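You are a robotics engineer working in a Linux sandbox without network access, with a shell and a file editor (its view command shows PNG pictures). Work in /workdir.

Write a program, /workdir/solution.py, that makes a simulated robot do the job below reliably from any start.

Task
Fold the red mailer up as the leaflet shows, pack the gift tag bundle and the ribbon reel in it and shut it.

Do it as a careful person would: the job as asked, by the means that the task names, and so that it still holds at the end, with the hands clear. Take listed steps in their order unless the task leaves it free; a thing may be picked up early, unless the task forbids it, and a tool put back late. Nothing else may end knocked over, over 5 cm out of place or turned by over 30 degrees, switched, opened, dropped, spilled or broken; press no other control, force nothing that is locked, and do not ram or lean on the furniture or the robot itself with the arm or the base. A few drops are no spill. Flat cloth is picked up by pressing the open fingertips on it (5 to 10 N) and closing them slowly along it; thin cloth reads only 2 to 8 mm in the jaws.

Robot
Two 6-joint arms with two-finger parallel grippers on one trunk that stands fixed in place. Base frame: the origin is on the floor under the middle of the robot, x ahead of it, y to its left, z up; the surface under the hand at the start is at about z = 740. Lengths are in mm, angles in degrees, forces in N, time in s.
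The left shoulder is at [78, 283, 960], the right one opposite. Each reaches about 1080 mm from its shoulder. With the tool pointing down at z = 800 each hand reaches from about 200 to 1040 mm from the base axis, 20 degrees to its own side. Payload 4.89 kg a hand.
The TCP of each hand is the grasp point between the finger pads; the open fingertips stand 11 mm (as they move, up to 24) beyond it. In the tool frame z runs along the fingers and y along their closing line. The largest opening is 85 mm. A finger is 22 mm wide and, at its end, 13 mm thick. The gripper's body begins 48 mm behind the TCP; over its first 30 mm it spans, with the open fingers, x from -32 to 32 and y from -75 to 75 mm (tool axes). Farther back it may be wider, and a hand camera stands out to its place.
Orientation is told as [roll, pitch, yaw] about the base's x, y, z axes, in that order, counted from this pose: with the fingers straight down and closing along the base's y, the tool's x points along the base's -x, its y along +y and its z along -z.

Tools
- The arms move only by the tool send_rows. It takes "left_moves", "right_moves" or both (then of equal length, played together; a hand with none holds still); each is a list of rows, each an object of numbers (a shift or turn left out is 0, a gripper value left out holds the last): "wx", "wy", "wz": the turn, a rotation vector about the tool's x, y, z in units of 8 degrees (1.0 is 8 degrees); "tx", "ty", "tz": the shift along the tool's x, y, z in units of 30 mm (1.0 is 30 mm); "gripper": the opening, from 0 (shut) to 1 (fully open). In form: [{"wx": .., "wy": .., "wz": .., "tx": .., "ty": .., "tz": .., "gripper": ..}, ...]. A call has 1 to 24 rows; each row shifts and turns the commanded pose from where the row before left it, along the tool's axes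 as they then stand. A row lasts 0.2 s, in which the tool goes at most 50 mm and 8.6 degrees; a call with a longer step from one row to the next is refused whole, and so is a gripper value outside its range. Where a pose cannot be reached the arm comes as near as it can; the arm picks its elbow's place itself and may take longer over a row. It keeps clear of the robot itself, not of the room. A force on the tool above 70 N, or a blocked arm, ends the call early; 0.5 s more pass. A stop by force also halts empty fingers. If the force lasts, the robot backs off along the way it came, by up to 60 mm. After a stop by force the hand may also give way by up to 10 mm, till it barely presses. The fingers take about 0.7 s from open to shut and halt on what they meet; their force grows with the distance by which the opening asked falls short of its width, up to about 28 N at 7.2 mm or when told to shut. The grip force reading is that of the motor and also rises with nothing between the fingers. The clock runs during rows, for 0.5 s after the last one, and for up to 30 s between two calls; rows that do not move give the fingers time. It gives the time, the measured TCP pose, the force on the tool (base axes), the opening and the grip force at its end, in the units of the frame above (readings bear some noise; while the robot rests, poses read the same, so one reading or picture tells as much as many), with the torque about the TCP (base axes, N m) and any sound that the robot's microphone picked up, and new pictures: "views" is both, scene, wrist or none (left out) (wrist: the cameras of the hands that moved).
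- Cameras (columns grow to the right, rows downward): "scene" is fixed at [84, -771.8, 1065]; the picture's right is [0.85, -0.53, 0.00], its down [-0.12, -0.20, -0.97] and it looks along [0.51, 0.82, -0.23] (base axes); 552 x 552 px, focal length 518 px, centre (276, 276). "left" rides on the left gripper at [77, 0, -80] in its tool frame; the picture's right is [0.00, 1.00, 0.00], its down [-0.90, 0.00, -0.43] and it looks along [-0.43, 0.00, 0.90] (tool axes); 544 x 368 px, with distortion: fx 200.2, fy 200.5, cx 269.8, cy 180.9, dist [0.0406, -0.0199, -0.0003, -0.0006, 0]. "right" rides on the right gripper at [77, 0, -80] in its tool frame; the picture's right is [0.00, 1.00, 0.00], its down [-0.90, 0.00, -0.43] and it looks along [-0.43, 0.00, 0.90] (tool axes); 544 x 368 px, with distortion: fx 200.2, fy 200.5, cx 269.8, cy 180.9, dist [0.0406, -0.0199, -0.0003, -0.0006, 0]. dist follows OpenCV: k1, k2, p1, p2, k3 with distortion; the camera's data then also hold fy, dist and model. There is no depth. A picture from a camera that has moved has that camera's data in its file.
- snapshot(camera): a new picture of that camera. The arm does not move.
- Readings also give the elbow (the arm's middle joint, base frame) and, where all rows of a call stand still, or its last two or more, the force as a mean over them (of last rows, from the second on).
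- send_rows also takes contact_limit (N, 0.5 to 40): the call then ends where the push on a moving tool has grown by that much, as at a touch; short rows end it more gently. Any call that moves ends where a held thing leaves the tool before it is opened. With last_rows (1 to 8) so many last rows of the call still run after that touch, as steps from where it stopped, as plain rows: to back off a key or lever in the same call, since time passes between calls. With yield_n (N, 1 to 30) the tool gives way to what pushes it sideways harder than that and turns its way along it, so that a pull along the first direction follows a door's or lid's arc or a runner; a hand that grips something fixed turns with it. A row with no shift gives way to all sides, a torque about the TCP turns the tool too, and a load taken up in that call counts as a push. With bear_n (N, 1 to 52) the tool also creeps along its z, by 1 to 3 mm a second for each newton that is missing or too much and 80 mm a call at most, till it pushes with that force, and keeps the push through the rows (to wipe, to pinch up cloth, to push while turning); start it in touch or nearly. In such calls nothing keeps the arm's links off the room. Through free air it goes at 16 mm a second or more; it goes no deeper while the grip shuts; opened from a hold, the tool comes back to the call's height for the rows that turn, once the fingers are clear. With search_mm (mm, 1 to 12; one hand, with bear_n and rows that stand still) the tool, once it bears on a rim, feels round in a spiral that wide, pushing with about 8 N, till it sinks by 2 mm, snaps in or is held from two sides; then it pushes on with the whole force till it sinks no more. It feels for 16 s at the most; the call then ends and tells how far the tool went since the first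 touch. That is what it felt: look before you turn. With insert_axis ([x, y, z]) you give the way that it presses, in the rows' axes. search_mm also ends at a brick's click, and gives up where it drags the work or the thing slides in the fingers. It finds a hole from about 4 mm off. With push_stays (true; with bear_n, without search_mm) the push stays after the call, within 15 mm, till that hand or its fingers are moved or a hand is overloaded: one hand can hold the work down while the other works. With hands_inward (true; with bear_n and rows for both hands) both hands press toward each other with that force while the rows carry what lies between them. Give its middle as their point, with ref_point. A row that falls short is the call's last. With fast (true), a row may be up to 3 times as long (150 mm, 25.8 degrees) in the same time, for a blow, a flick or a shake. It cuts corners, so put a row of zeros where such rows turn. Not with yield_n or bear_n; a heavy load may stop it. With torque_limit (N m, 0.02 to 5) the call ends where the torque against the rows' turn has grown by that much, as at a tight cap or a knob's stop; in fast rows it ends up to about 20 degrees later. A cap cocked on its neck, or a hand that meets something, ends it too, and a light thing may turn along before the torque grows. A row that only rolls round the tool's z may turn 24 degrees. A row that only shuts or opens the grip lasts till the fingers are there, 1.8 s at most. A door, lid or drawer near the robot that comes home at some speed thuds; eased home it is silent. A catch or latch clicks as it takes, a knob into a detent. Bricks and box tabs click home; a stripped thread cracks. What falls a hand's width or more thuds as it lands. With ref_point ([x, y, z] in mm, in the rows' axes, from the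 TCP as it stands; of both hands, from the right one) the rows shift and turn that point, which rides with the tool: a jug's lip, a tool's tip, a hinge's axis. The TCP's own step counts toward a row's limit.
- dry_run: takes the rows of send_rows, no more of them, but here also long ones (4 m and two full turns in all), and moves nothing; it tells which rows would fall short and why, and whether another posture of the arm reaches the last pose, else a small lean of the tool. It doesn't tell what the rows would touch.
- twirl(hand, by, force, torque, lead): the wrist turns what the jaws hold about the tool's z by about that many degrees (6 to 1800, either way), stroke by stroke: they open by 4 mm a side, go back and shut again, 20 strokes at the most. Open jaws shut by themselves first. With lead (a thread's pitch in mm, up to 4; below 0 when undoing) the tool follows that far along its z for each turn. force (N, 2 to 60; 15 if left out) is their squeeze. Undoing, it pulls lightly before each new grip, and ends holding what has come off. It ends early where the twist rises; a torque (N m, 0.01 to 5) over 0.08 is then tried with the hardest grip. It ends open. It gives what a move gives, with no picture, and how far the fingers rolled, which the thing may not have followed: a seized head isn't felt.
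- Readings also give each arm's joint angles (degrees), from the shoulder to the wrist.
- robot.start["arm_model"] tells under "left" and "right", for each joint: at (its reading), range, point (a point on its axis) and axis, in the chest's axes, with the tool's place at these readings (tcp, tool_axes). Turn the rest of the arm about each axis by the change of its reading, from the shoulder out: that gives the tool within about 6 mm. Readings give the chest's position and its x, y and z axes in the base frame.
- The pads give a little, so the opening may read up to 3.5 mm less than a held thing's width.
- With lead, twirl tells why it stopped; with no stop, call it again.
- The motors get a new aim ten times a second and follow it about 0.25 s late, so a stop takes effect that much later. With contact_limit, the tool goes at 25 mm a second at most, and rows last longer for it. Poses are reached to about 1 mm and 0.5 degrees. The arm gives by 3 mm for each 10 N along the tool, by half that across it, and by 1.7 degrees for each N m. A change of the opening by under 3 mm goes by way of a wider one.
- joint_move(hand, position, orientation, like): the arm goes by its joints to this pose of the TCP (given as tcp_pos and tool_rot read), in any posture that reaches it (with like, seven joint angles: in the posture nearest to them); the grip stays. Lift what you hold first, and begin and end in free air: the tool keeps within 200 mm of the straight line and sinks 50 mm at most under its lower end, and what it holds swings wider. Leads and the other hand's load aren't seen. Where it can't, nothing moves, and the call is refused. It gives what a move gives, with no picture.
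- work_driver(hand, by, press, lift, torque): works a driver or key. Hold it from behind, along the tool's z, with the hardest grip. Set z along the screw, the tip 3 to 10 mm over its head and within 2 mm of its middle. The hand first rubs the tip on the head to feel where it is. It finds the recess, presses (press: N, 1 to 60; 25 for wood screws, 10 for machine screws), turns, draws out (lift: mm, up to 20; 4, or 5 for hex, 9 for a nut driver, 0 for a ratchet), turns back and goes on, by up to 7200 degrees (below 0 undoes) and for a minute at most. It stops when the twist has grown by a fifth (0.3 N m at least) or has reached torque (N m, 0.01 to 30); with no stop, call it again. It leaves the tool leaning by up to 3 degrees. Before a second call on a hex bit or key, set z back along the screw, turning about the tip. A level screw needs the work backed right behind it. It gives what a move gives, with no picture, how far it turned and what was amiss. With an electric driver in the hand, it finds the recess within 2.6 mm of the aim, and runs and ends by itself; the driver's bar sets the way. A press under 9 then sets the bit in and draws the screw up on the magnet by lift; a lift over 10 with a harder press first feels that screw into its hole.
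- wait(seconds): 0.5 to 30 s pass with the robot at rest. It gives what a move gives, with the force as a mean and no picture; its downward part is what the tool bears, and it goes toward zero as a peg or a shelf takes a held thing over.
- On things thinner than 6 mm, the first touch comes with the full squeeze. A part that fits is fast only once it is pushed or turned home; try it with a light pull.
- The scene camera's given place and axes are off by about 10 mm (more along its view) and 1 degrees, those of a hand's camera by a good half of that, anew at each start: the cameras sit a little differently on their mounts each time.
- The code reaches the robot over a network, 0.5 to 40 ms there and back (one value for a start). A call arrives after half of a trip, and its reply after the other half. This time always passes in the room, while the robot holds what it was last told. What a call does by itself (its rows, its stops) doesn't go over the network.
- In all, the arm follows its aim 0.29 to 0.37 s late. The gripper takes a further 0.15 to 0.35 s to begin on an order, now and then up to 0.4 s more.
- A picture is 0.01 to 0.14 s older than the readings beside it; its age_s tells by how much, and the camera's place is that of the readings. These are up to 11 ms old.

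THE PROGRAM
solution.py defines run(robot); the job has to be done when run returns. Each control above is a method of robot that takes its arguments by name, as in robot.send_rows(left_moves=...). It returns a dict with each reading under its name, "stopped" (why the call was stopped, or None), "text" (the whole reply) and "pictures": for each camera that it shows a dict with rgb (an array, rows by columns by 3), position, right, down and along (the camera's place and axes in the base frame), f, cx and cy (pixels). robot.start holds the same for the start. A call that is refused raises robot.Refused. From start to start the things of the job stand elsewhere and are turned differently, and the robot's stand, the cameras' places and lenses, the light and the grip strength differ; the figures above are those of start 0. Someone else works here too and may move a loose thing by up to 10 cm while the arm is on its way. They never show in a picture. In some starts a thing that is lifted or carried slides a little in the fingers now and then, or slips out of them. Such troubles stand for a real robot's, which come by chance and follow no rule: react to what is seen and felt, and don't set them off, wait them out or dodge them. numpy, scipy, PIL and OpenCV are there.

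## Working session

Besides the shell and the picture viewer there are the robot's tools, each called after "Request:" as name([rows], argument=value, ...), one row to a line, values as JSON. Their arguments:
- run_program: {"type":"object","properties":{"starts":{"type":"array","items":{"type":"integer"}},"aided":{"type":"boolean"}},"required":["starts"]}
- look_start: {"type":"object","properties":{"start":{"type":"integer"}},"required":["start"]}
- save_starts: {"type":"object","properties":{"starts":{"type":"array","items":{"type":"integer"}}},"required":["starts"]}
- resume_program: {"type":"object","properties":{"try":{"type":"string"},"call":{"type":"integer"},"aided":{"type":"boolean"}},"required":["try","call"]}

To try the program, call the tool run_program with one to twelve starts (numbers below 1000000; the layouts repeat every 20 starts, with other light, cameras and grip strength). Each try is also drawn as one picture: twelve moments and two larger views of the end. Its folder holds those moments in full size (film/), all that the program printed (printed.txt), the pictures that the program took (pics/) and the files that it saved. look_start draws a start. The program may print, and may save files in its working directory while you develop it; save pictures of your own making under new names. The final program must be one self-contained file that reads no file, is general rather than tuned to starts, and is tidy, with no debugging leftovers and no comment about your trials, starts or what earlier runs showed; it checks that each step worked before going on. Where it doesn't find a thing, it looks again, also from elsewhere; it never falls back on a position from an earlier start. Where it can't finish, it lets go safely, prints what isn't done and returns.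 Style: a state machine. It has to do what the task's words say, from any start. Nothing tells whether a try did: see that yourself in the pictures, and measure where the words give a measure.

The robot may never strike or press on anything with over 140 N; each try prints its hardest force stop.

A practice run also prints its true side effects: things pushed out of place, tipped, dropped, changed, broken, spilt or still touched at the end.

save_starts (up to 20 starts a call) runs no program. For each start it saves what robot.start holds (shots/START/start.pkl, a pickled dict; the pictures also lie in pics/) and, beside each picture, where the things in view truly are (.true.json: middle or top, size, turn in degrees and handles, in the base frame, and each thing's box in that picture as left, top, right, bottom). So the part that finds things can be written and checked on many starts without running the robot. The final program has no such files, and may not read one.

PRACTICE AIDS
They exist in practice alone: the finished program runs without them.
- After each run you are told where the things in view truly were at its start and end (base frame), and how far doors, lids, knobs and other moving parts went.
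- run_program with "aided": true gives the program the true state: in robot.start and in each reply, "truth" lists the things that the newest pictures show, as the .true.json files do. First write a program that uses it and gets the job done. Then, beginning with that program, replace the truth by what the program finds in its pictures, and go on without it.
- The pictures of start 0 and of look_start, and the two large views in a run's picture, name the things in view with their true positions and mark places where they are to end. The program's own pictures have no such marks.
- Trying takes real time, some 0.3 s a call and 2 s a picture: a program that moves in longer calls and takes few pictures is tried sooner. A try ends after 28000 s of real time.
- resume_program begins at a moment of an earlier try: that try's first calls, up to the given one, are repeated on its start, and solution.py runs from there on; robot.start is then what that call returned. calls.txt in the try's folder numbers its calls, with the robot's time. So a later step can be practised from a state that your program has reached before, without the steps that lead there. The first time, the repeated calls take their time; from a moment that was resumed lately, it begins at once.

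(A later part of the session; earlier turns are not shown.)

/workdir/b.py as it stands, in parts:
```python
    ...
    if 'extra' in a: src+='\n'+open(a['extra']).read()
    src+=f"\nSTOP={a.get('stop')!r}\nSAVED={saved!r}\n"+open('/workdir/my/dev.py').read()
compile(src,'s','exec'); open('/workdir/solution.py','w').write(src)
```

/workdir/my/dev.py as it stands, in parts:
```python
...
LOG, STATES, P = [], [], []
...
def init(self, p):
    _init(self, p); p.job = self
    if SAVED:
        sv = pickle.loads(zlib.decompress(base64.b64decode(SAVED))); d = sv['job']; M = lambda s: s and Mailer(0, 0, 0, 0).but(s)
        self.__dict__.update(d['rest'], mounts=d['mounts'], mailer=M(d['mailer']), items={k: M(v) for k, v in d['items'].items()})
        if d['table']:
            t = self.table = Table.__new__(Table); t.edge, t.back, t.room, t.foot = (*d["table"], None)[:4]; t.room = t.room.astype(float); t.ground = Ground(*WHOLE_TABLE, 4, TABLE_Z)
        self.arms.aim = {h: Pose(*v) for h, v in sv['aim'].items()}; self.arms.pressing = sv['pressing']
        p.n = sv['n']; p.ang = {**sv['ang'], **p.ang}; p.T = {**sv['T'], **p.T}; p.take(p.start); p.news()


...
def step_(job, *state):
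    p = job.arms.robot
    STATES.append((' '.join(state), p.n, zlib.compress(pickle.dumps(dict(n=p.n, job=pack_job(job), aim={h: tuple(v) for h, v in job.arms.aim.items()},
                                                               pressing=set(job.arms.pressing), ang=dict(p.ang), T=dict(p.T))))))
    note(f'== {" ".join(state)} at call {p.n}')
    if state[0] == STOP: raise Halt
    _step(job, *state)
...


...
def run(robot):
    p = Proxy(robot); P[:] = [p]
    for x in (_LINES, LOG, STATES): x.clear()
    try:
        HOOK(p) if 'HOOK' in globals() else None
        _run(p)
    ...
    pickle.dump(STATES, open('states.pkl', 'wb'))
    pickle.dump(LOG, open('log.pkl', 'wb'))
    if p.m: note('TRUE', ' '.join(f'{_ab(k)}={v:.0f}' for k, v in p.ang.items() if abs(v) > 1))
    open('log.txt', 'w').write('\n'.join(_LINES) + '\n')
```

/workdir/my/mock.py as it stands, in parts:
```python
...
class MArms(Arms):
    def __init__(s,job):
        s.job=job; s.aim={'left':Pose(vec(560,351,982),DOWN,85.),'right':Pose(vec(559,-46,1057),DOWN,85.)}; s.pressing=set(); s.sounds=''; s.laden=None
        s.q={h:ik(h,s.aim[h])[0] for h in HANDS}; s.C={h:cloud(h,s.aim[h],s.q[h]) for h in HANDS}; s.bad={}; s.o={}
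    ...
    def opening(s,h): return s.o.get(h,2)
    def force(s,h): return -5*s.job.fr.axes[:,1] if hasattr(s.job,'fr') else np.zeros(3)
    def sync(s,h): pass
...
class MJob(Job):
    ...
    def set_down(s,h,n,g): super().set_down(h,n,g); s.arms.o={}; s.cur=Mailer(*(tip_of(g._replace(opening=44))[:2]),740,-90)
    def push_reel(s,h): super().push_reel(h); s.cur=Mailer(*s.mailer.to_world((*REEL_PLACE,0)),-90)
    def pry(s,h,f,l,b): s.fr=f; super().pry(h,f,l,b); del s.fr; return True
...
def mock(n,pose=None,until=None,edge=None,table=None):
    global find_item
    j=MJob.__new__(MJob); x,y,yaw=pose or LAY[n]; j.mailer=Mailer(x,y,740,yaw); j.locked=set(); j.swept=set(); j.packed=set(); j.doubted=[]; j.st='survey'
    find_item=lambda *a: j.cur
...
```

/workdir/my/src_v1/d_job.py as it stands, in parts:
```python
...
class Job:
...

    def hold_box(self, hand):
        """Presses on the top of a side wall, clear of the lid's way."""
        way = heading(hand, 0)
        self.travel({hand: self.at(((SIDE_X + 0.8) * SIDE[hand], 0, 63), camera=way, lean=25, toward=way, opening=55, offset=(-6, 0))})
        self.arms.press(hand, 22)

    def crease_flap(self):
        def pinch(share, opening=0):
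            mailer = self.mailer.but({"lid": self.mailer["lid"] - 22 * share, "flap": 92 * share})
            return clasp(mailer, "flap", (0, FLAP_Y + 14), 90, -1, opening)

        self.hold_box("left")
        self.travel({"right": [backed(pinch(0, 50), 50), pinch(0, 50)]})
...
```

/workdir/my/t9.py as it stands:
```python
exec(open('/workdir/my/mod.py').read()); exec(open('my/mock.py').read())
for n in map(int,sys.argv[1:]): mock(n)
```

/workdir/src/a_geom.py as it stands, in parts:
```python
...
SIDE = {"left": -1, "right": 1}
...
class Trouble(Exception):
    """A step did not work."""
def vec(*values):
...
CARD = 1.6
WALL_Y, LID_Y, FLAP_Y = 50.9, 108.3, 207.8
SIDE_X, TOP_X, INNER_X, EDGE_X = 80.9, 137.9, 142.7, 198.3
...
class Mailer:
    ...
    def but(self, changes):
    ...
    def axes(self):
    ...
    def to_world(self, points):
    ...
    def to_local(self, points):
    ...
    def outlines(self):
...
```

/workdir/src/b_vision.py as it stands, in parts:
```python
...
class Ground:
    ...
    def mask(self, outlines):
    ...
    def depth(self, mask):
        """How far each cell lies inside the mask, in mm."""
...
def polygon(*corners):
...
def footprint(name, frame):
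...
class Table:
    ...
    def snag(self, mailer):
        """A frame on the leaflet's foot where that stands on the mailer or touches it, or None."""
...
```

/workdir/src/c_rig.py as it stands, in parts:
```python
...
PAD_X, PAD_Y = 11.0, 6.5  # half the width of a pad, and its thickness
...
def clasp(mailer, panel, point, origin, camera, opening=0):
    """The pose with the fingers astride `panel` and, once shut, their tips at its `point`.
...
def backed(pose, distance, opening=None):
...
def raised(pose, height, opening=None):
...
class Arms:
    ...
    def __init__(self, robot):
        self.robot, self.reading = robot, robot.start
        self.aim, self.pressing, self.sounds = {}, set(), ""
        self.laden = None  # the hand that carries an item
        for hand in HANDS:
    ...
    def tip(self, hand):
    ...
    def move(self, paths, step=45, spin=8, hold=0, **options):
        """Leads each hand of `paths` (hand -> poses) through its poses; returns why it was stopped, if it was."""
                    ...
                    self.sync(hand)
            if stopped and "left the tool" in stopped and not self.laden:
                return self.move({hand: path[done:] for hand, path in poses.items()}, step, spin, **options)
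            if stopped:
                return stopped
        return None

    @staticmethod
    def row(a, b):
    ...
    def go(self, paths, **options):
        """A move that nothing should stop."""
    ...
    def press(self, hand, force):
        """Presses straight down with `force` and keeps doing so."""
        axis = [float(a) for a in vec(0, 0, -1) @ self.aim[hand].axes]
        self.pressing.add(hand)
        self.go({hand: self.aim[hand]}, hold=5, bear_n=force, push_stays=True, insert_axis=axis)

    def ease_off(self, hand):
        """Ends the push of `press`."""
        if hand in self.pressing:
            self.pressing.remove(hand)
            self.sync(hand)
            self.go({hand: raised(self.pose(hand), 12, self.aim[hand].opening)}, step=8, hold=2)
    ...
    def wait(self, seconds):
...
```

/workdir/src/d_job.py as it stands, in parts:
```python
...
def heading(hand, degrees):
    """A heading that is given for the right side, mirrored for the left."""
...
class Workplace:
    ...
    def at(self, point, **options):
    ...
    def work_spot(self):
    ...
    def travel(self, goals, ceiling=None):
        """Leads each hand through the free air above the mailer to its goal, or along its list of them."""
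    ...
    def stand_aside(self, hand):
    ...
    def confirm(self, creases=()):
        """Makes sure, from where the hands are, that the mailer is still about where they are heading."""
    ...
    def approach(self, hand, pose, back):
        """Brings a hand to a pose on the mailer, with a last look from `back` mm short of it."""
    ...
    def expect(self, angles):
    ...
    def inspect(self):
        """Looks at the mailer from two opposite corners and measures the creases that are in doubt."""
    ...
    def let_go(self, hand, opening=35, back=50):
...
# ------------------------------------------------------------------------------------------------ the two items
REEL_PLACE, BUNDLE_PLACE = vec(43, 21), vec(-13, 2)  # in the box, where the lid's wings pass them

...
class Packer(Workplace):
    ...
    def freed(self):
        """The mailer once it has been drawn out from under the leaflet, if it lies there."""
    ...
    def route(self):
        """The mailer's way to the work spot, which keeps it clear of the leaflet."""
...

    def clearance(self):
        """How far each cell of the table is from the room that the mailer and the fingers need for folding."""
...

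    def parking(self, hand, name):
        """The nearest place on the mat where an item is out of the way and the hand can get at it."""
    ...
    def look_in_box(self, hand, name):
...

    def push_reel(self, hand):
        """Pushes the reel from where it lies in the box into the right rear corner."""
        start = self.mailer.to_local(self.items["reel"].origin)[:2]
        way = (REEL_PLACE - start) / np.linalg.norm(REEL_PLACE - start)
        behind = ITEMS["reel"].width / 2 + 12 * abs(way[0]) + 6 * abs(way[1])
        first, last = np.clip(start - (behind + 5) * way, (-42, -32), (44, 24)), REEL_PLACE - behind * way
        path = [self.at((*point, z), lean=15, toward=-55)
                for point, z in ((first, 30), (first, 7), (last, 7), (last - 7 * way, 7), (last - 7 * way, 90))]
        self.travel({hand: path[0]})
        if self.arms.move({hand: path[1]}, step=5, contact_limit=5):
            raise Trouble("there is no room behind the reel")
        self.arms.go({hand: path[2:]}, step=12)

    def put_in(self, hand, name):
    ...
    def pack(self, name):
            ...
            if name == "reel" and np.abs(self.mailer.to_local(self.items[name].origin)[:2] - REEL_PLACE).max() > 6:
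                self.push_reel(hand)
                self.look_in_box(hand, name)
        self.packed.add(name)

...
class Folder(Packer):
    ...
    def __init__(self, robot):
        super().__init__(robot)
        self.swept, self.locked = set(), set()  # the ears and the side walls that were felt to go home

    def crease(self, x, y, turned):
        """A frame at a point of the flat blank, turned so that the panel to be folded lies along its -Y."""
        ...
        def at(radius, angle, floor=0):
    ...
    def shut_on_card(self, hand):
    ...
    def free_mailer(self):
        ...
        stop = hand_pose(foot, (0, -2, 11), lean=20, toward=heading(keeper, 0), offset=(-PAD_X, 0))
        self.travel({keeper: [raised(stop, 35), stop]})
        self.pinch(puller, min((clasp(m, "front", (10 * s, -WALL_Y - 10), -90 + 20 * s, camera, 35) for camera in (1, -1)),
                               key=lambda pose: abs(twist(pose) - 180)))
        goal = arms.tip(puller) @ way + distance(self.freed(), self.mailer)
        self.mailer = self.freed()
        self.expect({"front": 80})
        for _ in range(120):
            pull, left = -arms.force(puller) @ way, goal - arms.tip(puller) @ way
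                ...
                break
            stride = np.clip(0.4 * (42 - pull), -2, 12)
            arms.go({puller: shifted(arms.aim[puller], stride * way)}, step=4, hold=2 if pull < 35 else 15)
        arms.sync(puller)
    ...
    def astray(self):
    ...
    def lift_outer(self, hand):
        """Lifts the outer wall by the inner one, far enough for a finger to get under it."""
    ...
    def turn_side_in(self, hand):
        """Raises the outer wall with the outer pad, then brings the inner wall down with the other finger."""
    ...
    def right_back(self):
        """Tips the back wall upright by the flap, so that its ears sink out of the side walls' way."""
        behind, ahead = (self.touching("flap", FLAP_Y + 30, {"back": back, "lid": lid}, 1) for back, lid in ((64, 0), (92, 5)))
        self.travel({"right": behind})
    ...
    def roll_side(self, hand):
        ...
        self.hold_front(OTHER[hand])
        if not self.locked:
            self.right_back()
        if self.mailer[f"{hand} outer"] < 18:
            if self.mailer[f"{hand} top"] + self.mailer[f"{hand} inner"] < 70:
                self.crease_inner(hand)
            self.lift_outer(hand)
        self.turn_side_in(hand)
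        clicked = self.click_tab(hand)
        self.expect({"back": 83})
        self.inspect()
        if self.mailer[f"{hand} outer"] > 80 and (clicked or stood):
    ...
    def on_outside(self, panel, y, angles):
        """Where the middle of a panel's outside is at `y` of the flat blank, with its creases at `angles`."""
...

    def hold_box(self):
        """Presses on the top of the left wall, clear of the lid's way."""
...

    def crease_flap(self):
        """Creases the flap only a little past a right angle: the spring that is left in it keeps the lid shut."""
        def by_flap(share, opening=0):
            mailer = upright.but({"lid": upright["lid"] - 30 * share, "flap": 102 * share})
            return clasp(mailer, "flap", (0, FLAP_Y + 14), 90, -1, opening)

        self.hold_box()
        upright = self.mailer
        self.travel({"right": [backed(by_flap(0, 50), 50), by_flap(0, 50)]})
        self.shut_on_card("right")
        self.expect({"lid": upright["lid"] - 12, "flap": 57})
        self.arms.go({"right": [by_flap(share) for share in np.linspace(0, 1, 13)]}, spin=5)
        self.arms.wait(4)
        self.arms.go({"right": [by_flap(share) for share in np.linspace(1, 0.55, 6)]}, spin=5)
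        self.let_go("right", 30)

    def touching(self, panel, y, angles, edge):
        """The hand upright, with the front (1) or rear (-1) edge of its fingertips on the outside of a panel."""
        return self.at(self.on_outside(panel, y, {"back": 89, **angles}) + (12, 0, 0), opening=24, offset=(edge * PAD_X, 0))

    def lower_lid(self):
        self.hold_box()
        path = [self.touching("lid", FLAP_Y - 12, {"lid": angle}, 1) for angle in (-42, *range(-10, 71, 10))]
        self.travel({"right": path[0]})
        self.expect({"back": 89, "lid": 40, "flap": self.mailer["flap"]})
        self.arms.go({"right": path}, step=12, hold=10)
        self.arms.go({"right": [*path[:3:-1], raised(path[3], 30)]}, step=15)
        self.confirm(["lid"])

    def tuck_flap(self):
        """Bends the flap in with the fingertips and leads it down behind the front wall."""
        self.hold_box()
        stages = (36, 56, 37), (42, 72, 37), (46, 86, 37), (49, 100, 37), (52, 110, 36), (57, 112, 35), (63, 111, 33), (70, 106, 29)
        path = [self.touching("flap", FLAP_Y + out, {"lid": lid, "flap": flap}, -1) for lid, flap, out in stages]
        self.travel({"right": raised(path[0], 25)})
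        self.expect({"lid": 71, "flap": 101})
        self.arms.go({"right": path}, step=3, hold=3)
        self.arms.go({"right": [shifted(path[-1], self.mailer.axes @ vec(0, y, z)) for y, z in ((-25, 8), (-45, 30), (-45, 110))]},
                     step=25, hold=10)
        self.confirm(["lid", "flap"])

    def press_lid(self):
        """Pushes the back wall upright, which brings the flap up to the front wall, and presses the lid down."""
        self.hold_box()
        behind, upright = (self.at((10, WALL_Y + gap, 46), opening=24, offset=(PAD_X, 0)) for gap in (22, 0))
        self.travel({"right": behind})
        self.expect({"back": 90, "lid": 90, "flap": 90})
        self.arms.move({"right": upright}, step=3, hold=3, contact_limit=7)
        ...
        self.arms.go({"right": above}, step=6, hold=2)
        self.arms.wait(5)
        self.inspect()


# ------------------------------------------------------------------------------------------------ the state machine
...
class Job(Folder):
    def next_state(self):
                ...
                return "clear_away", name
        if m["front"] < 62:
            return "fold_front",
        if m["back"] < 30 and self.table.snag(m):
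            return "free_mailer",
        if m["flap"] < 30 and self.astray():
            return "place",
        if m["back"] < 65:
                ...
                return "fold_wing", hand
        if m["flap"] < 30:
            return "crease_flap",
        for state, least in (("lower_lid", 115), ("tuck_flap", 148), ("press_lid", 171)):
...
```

```bash
cd /workdir; for s in 64 97; do echo "-- $s"; awk '/== roll_side right/{f=1} /== roll_side left/{f=0} f' runs/058_start$s/log.txt | grep -vE "pry" | sed -E 's/^#([0-9]+) [0-9]+s ([a-z_]+)[a-z_<]* /\2 /' | sed -E 's/ (BUN|REEL)\[[^]]*\]//g; s/STOP:.*measured one//' | cut -c1-110 | tail -n +4 | head -32; done; awk '/== roll_side left/{f=1} /== pack/{f=0} f' runs/058_start97/log.txt | grep -E "turn_side|click" | sed -E 's/^#([0-9]+) [0-9]+s ([a-z_]+)[a-z_<]* /\2 /' | sed -E 's/ (BUN|REEL)\[[^]]*\]//g; s/STOP:.*measured one//' | cut -c1-110
```

```text
-- 64
approach L(-38,-54,30.8)o35
grip L(-37,-53,29.8)o2
travel R(14,147,169.3)o24
right_back R(12,46,185.1)o24 back=92 M[515, 0, 742, -90, 2]
right_back R(11,145,165.9)o24 back=87 M[515, 0, 741, -90, 0]
travel R(215,-31,39.0)o0
   locate #131 moved 0.9 share 0.99 0.00 err(0.4,0.3,0.3) LFE:84/94
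raise_panel R(113,-29,8.6)o0 F(0.6,-0.7,1.2) back=86 RT=16 RI=156
raise_panel R(113,-29,8.6)o0
crease_inner R(179,-28,76.2)o0 RT=4 RI=87
travel R(140,-10,29.5)o36 F(-0.3,-0.0,4.3) back=80
grip R(140,-10,28.5)o2 F(0.4,-0.2,4.5) RI=90
lift_outer R(129,-10,50.7)o2 RW=27 back=78 RO=22 RI=83
grip R(129,-10,51.4)o30
let_go R(116,-10,93.3)o30
travel R(144,-3,35.6)o85 RO=19
turn_side_in R(48,-4,73.3)o85 RO=89
turn_side_in R(68,-3,59.4)o36
turn_side_in R(76,-4,27.6)o12 F(1.0,1.7,3.0) RT=40 RI=128
click_tab R(76,1,26.3)o11 F(1.2,1.3,-0.1)  RT=43 M[516, -1, 743, -90, 2]
click_tab R(77,26,23.2)o10 F(-2.8,-1.2,2.5) RT=47 M[518, -1, 741, -89, 0]
grip L(-40,-55,31.4)o35
click_tab R(78,27,22.9)o6 back=80 RT=53 RI=126
click_tab R(78,27,19.1)o7 F(1.0,-0.2,5.1) M[520, 0, 741, -90, 0]
click_tab R(79,27,17.7)o6 F(1.4,-0.4,16.1)
click_tab R(79,27,17.2)o6 F(3.1,-1.9,20.4) RT=56 RI=123
click_tab R(78,27,16.5)o6 F(1.6,-2.8,24.7) RT=64 RI=116
click_tab R(79,27,15.7)o6 F(3.4,-1.6,30.3) back=82 RT=68 RI=112
click_tab R(79,25,14.9)o6 F(2.7,1.0,32.7) RT=78 RI=103
click_tab R(79,26,13.9)o6 F(1.6,-2.0,37.9) RT=86 RI=94
click_tab R(79,26,13.6)o6 F(1.8,-1.2,43.7) [heard: click] back=83 RT=89 RI=92
click_tab R(79,25,20.2)o6 M[521, 0, 746, -89, 2]
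-- 97
approach L(-42,-54,32.6)o35
grip L(-41,-53,31.6)o2
travel R(11,146,168.8)o24
right_back R(11,44,186.6)o24 front=88 back=92 lid=3 M[565, -1, 742, -91, 2]
right_back R(9,144,167.6)o24 front=86 back=90 lid=1 M[565, -1, 741, -91, 0]
travel R(213,-27,44.3)o0
   locate #155 moved 1.5 share 0.99 0.00 err(0.1,0.7,-0.3) 
raise_panel R(113,-30,6.9)o0 F(0.4,-0.6,1.3) RI=156 RT=18
raise_panel R(113,-30,6.9)o0 F(-0.4,0.3,1.5)
crease_inner R(182,-32,74.0)o0 RI=87 RT=7
travel R(140,-13,29.1)o36 F(-0.0,0.2,3.8) back=85
grip R(140,-12,27.5)o2 F(0.2,-0.7,5.6)
lift_outer R(129,-12,50.9)o2 RI=80 RO=23 back=80 RW=29
grip R(129,-11,52.6)o30
let_go R(114,-10,93.8)o30
travel R(143,-4,35.7)o85 RO=21
turn_side_in R(48,-4,75.8)o85 RO=89
turn_side_in R(67,-4,58.9)o36
turn_side_in R(77,-3,28.0)o10 F(0.7,0.5,3.6) RI=127 RT=46 RFE=90
click_tab R(77,1,26.0)o9 F(0.1,1.5,-0.1) 
click_tab R(78,31,21.8)o9 F(-1.6,-0.7,1.0) RT=49
grip L(-42,-54,32.6)o35
click_tab R(79,31,21.5)o6 RI=125 RT=55 M[567, 0, 741, -91, 0]
click_tab R(78,32,18.4)o6 F(0.6,-0.6,5.6)
click_tab R(78,31,17.5)o6 F(0.8,-0.1,16.1)
click_tab R(79,30,17.0)o6 F(1.4,0.3,19.6) RI=122 RT=58
click_tab R(79,31,16.1)o6 F(1.4,0.2,25.3) RI=114 RT=66
click_tab R(79,30,15.3)o6 F(1.9,0.4,31.1) RI=109 RT=71 back=82
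click_tab R(79,30,14.0)o6 F(4.0,-0.6,34.3) RI=97 RT=84
click_tab R(78,30,13.5)o6 F(3.9,-2.7,40.0) [heard: click] RI=93 RT=88
click_tab R(79,30,19.3)o6 M[567, -1, 745, -91, 2]
grip R(79,30,19.7)o26 back=83 M[567, -1, 741, -91, 0]
travel L(-142,-4,36.8)o85 LO=22
turn_side_in L(-48,-5,73.7)o85 LO=90 LBE=89
turn_side_in L(-68,-4,59.1)o37
turn_side_in L(-77,-5,27.0)o10 F(-0.8,0.3,4.5)  LI=129 LT=43 LFE=90 RT=86
turn_side_in L(-77,-5,27.5)o9
click_tab L(-77,32,23.1)o9 F(1.7,-0.5,1.7) LT=48
grip R(40,-53,31.2)o35 LI=127
click_tab L(-78,34,22.6)o7 LI=125 LT=54
click_tab L(-79,32,19.4)o7 F(0.3,0.3,4.9)
click_tab L(-78,32,17.9)o7 F(-1.0,-0.5,13.2) LI=122 LT=58
click_tab L(-78,32,15.8)o7 F(-0.8,-0.2,14.9) LI=94 LT=86
click_tab L(-78,33,15.6)o7 F(-2.3,-2.6,19.6) [heard: click] LI=92 LT=88
click_tab L(-78,32,21.3)o7 M[566, -2, 745, -92, 1]
grip L(-78,31,22.0)o26 M[567, -2, 741, -92, 0]
click_tab L(-80,-18,70.6)o26 R(63,-56,75.3)o35
```

```bash
cd /workdir; python3 - <<'E'
def edit(p,pairs):
    s=open(p).read()
    for a,b in pairs:
        assert s.count(a)==1,(s.count(a),a); s=s.replace(a,b)
    open(p,'w').write(s)
edit('src/c_rig.py',[
('''        self.aim, self.pressing, self.sounds = {}, set(), ""
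''','''        self.aim, self.sounds = {}, ""
        self.pressing = {}  # hand -> the force with which it keeps pressing down
'''),
('''            if stopped and "left the tool" in stopped and not self.laden:
''','''            if stopped and "left the tool" in stopped and not self.laden:
                for hand in self.pressing.keys() - poses.keys():
                    self.press(hand, self.pressing[hand])
'''),
("        self.pressing.add(hand)\n","        self.pressing[hand] = force\n"),
('''        if hand in self.pressing:
            self.pressing.remove(hand)
''','''        if self.pressing.pop(hand, None):
'''),
])
s=open('src/d_job.py').read()
def between(a,b): 
    i=s.index(a); return s[i:s.index(b,i)]
hold=between("    def hold_box(self):","    def crease_flap(self):")
edit('src/d_job.py',[
(hold,''),
("    def push_reel(self, hand):\n", hold+"    def push_reel(self):\n"),
('''        start = self.mailer.to_local(self.items["reel"].origin)[:2]
''','''        start = self.mailer.to_local(self.items["reel"].origin)[:2]
        self.hold_box()
'''),
('''        self.travel({hand: path[0]})
        if self.arms.move({hand: path[1]}, step=5, contact_limit=5):
            raise Trouble("there is no room behind the reel")
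        self.arms.go({hand: path[2:]}, step=12)
''','''        self.travel({"right": path[0]})
        if self.arms.move({"right": path[1]}, step=5, contact_limit=5):
            raise Trouble("there is no room behind the reel")
        self.arms.go({"right": path[2:]}, step=12)
'''),
('''                self.push_reel(hand)
                self.look_in_box(hand, name)
''','''                self.push_reel()
                self.look_in_box("right", name)
'''),
(between("    def clearance(self):","    def parking(self"),
'''    def clearance(self, to_the_end=True):
        """How far each cell of the table is from the room that the mailer and the fingers need for folding.

        Unless `to_the_end`, only the steps count that get the mailer free of the leaflet."""
        stages = [self.mailer, *(stage.but({"front": 86}) for stage in self.route()[:None if to_the_end else 1])]
        zones = [outline for stage in stages for outline in stage.outlines().values()]
        if to_the_end:
            zones.append(self.work_spot().to_world(WORKING_ROOM))
        if self.mailer["front"] < 62:
            zones.append(self.mailer.to_world(polygon((-60, -135), (60, -135), (60, 0), (-60, 0))))
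        return self.table.ground.depth(self.table.ground.mask(zones) == 0)

    def snagged(self):
        return self.mailer["back"] < 30 and bool(self.table.snag(self.mailer))

    def in_the_way(self, name):
        covered = self.table.ground.mask([footprint(name, self.items[name])]) > 0
        return self.clearance(not self.snagged())[covered].min(initial=99) < 14

'''),
('''REEL_PLACE, BUNDLE_PLACE =''','''WORKING_ROOM = polygon((-228, -120), (228, -120), (228, 110), (170, 260), (-130, 260), (-228, 110))
REEL_PLACE, BUNDLE_PLACE ='''),
('(10 * s, -WALL_Y - 10), -90 + 20 * s','(10 * s, -WALL_Y - 7), -90 + 20 * s'),
('0.4 * (42 - pull)','0.4 * (50 - pull)'),
('hold=2 if pull < 35 else 15','hold=2 if pull < 42 else 15'),
('''        self.travel({keeper: [raised(stop, 35), stop]})
''','''        self.travel({keeper: [raised(stop, 35), stop]})
        self.expect({"front": self.mailer["front"]})
'''),
('''        self.mailer = self.freed()
        self.expect({"front": 80})
''','''        self.mailer = self.freed()
'''),
('''        if not self.locked:
            self.right_back()
        if self.mailer[f"{hand} outer"] < 18:''','''        if self.mailer[f"{hand} outer"] < 18:'''),
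('''            self.lift_outer(hand)
        self.turn_side_in(hand)
''','''            self.lift_outer(hand)
        if not self.locked:
            self.right_back()
        self.turn_side_in(hand)
'''),
("((64, 0), (92, 5))","((64, 0), (91, 3))"),
("self.swept, self.locked = set(), set()  # the ears and the side walls that were felt to go home\n",
 "self.swept, self.locked = set(), set()  # the ears and the side walls that were felt to go home\n        self.lid_pressed = False\n"),
(between("    def crease_flap(self):","    def touching(self"),
'''    def crease_flap(self):
        """Creases the flap only a little past a right angle: the spring that is left in it keeps the lid shut."""
        def by_flap(lid, flap, opening=0):
            return clasp(self.mailer.but({"lid": lid, "flap": flap}), "flap", (0, FLAP_Y + 14), 90, -1, opening)

        self.hold_box()
        start, creased = (self.mailer["lid"], self.mailer["flap"]), (-28, 100)
        self.travel({"right": [backed(by_flap(*start, 50), 50), by_flap(*start, 50)]})
        self.expect({"lid": start[0], "flap": start[1]})
        self.shut_on_card("right")
        self.arms.go({"right": [by_flap(*angles) for angles in np.linspace(start, creased, 13)]}, spin=5)
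        self.arms.wait(4)
        if self.arms.force("left")[2] < 8:
            raise Trouble("the box has slipped from under the fingers")
        self.expect({"lid": -13, "flap": 56})
        self.arms.go({"right": [by_flap(*angles) for angles in np.linspace(creased, (-15, 55), 6)]}, spin=5)
        self.let_go("right", 30)

'''),
(between("    def touching(self","    def lower_lid(self"),
'''    def touching(self, panel, y, angles):
        """The hand upright, with the front edge of its fingertips on the outside of a panel."""
        return self.at(self.on_outside(panel, y, {"back": 89, **angles}) + (12, 0, 0), opening=24, offset=(PAD_X, 0))

'''),
('{"lid": angle}, 1)','{"lid": angle})'),
('{"back": back, "lid": lid}, 1)','{"back": back, "lid": lid})'),
(between("    def tuck_flap(self):","    def press_lid(self"),
'''    def tuck_flap(self):
        """With the open fingers across the flap's crease, bends the flap in with one and shuts the lid with the other."""
        def across(panel, y, lid, flap, lean):
            point = self.on_outside(panel, y, {"back": 89, "lid": lid, "flap": flap})
            return self.at(point, camera=0, lean=lean, toward=-90, opening=38, offset=(0, 19 if panel == "flap" else -19))

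        self.hold_box()
        path = [across("flap", FLAP_Y + 35, lid, flap, 35)
                for lid, flap in ((36, 56), (42, 72), (46, 86), (49, 100), (52, 110), (57, 113), (62, 111))]
        path += [across("lid", FLAP_Y - 28, lid, 90, lean) for lid, lean in ((66, 35), (72, 26), (79, 14), (87, 2))]
        self.travel({"right": raised(path[0], 25)})
        self.expect({"lid": 38, "flap": 60})
        self.arms.go({"right": path}, step=3, spin=3, hold=10)
        self.arms.go({"right": raised(path[-1], 110)}, step=15, hold=10)
        self.expect({"lid": 85, "flap": 92})
        self.confirm(["lid"])

'''),
('''        self.arms.wait(5)
        self.inspect()
''','''        self.arms.wait(5)
        self.lid_pressed = True
        self.inspect()
'''),
('''        if m["front"] < 62:
            return "fold_front",
        if m["back"] < 30 and self.table.snag(m):
            return "free_mailer",
        if m["flap"] < 30 and self.astray():
''','''        if m["front"] < (72 if self.snagged() else 62):
            return "fold_front",
        if self.snagged():
            return "free_mailer",
        closing = m["back"] + m["lid"]
        if closing < 115 and m["flap"] < 42 and self.astray():
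'''),
(between('        if m["flap"] < 30:\n            return "crease_flap"','        return None\n\n    def step'),
'''        if closing < 115:
            return ("crease_flap" if m["flap"] < 42 else "lower_lid"),
        if closing < 150:
            return "tuck_flap",
        if closing < 171 or not self.lid_pressed:
            return "press_lid",
'''),
])
edit('my/dev.py',[("pressing=set(job.arms.pressing)","pressing=dict(job.arms.pressing)"),
 ("self.arms.pressing = sv['pressing']","self.arms.pressing = sv['pressing'] if isinstance(sv['pressing'], dict) else dict.fromkeys(sv['pressing'], 22)"),
 ("    pickle.dump(LOG, open('log.pkl', 'wb'))\n","    pickle.dump(LOG[-12:], open('log.pkl', 'wb'))\n")])
edit('my/mock.py',[("s.pressing=set()","s.pressing={}"),("def push_reel(s,h): super().push_reel(h);","def push_reel(s): super().push_reel();"),("j.swept=set();","j.swept=set(); j.lid_pressed=False;"),
 ("def force(s,h): return -5*s.job.fr.axes[:,1] if hasattr(s.job,'fr') else np.zeros(3)","def force(s,h): return -5*s.job.fr.axes[:,1] if hasattr(s.job,'fr') else vec(0,0,20.*(h in s.pressing))")])
E
./b.py; tail -22 my/mock.py | cut -c1-250; time (python3 my/t9.py 8 7 > /tmp/m1.txt 2>&1 & python3 my/t9.py 5 3 > /tmp/m2.txt 2>&1; wait); cat /tmp/m1.txt /tmp/m2.txt | cut -c1-600
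```

```text
    def pry(s,h,f,l,b): s.fr=f; super().pry(h,f,l,b); del s.fr; return True
    def hold_box(s):
        try: super().hold_box()
        except Trouble: pass
def mock(n,pose=None,until=None,edge=None,table=None):
    global find_item
    j=MJob.__new__(MJob); x,y,yaw=pose or LAY[n]; j.mailer=Mailer(x,y,740,yaw); j.locked=set(); j.swept=set(); j.lid_pressed=False; j.packed=set(); j.doubted=[]; j.st='survey'
    find_item=lambda *a: j.cur
    t=j.table=T(); t.edge=edge or EDGE[n]; t.back=t.edge+BACK.get(n,400); t.ground=Ground(*WHOLE_TABLE,4,740); X,Y,_=np.moveaxis(t.ground.points,-1,0)
    Tr=truth(n); j.items={k:Mailer(*Tr[i.title]['centre'][:2],740,FACING+(wrap(2*Tr[i.title]['yaw'])/2 if k=='bundle' else 0)) for k,i in ITEMS.items()}
    t.room=t.ground.depth((X>t.edge)&(X<t.back)&(Y>min(-360,j.items['reel']['y']-30))&(Y<max(390,j.items['bundle']['y']+50)))
    t.snag=lambda m: None
    if table: j.table=table
    j.arms=MArms(j); j.overview(); frame=bench(*j.mailer.to_world((0,50,0))[:2])
    for x,y,camera,lean in ((125,-10,-90,10),(110,-20,-10,0)): j.arms.go({hand: hand_pose(frame,(x*s,y,160),heading(hand,camera),lean,90,WIDEST) for hand,s in SIDE.items()})
    o=''
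    for i in range(30):
        st=j.next_state()
        if not st or st[0]==until: break
        j.st=st[0]+(st[1][0] if len(st)>1 else ''); j.step(*st)
        if st[0]=='clear_away': o+=f" {st[1]}>{j.items[st[1]].origin[:2].round().astype(int).tolist()}"
    print(n,LAY[n] if not pose else pose,o,'|',' '.join(f'{k}={v:.0f}{e}' for k,(v,e) in j.arms.bad.items()),flush=True)
8 (459, -51, -72)  reel>[432, -292] bundle>[400, 296] | packr/approach:ARMS=19box/link packr/push_reel:ARMS=1body/link
7 (718, 35, -174)  bundle>[708, 296] | packr/approach:ARMS=19box/link packr/push_reel:ARMS=1body/link
5 (514, -97, -88)  bundle>[452, 296] | packr/approach:ARMS=19box/link packr/push_reel:ARMS=1body/link
3 (682, -59, -132)  bundle>[640, 296] | packr/approach:ARMS=19box/link packr/push_reel:ARMS=1body/link
real	1m9.639s
user	2m6.637s
sys	0m4.872s
```

```bash
cd /workdir; cat > my/ed.py <<'E'
def edit(p,pairs):
    s=open(p).read()
    for a,b in pairs:
        assert s.count(a)==1,(s.count(a),a); s=s.replace(a,b)
    open(p,'w').write(s)
def between(a,b,p='src/d_job.py'):
    s=open(p).read(); i=s.index(a); return s[i:s.index(b,i)]
E
python3 - <<'E'
exec(open('my/ed.py').read())
edit('src/d_job.py',[
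(between("    def hold_box(self):","    def push_reel"),
'''    def hold_box(self, hand):
        """Presses on the top of a side wall, clear of the lid's way."""
        if hand not in self.arms.pressing:
            way = heading(hand, 0)
            pose = self.at((SIDE[hand] * (SIDE_X + CARD / 2), 0, 63), camera=way, lean=25, toward=way, opening=55, offset=(-6, 0))
            self.approach(hand, pose, 30)
            self.arms.press(hand, 22)
            if self.mailer.to_local(self.arms.tip(hand))[2] < 45:
                raise Trouble("the box is not under the fingers")

'''),
('''[:2]
        self.hold_box()
''','''[:2]
        self.hold_box("right")
'''),
('''        self.travel({"right": path[0]})
        if self.arms.move({"right": path[1]}, step=5, contact_limit=5):
            raise Trouble("there is no room behind the reel")
        self.arms.go({"right": path[2:]}, step=12)
''','''        self.travel({"left": path[0]})
        if self.arms.move({"left": path[1]}, step=5, contact_limit=5):
            raise Trouble("there is no room behind the reel")
        self.arms.go({"left": path[2:]}, step=12)
'''),
('''self.look_in_box("right", name)''','''self.look_in_box("left", name)'''),
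('''        path = [self.at((*point, z), lean=15, toward=-55)
                for point, z in ((first, 30), (first, 7), (last, 7), (last - 7 * way, 7), (last - 7 * way, 90))]
''','''        path = [self.at((*point, z), lean=15, toward=np.interp(point[0], (-35, 0), (-55, -100)))
                for point, z in ((first, 30), (first, 7), (last, 7), (last - 7 * way, 7), (last - 7 * way, 90))]
'''),
('''                self.push_reel()
''','''                self.stand_aside("left")
                self.push_reel()
'''),
])
s=open('src/d_job.py').read().replace('self.hold_box()','self.hold_box("left")'); open('src/d_job.py','w').write(s)
edit('my/mock.py',[("def hold_box(s):","def hold_box(s,h):"),("super().hold_box()","super().hold_box(h)")])
E
./b.py; (python3 my/t9.py 8 > /tmp/m1.txt 2>&1 & python3 my/t9.py 7 > /tmp/m2.txt 2>&1; wait); cat /tmp/m1.txt /tmp/m2.txt | cut -c1-600; grep -n "def pack" -A16 src/d_job.py | tail -18
```

```text
8 (459, -51, -72)  reel>[432, -292] bundle>[400, 296] | packr/push_reel:ARMS=20link/box packb/stand_aside:ARMS=9link/box
7 (718, 35, -174)  bundle>[708, 296] | packr/push_reel:ARMS=20link/box packb/stand_aside:ARMS=9link/box
359:    def pack(self, name):
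360-        hand = nearer_hand(self.items[name])
361-        if self.in_box(name):
362-            self.stand_aside(OTHER[hand])
363-        else:
364-            self.put_in(hand, name)
365-        self.look_in_box(hand, name)
366-        for _ in range(2):
367-            if name == "reel" and np.abs(self.mailer.to_local(self.items[name].origin)[:2] - REEL_PLACE).max() > 6:
368-                self.stand_aside("left")
369-                self.push_reel()
370-                self.look_in_box("left", name)
371-        self.packed.add(name)
372-
373-
374-# ------------------------------------------------------------------------------------------------ folding
375-def pushing(frame, y, z):
```

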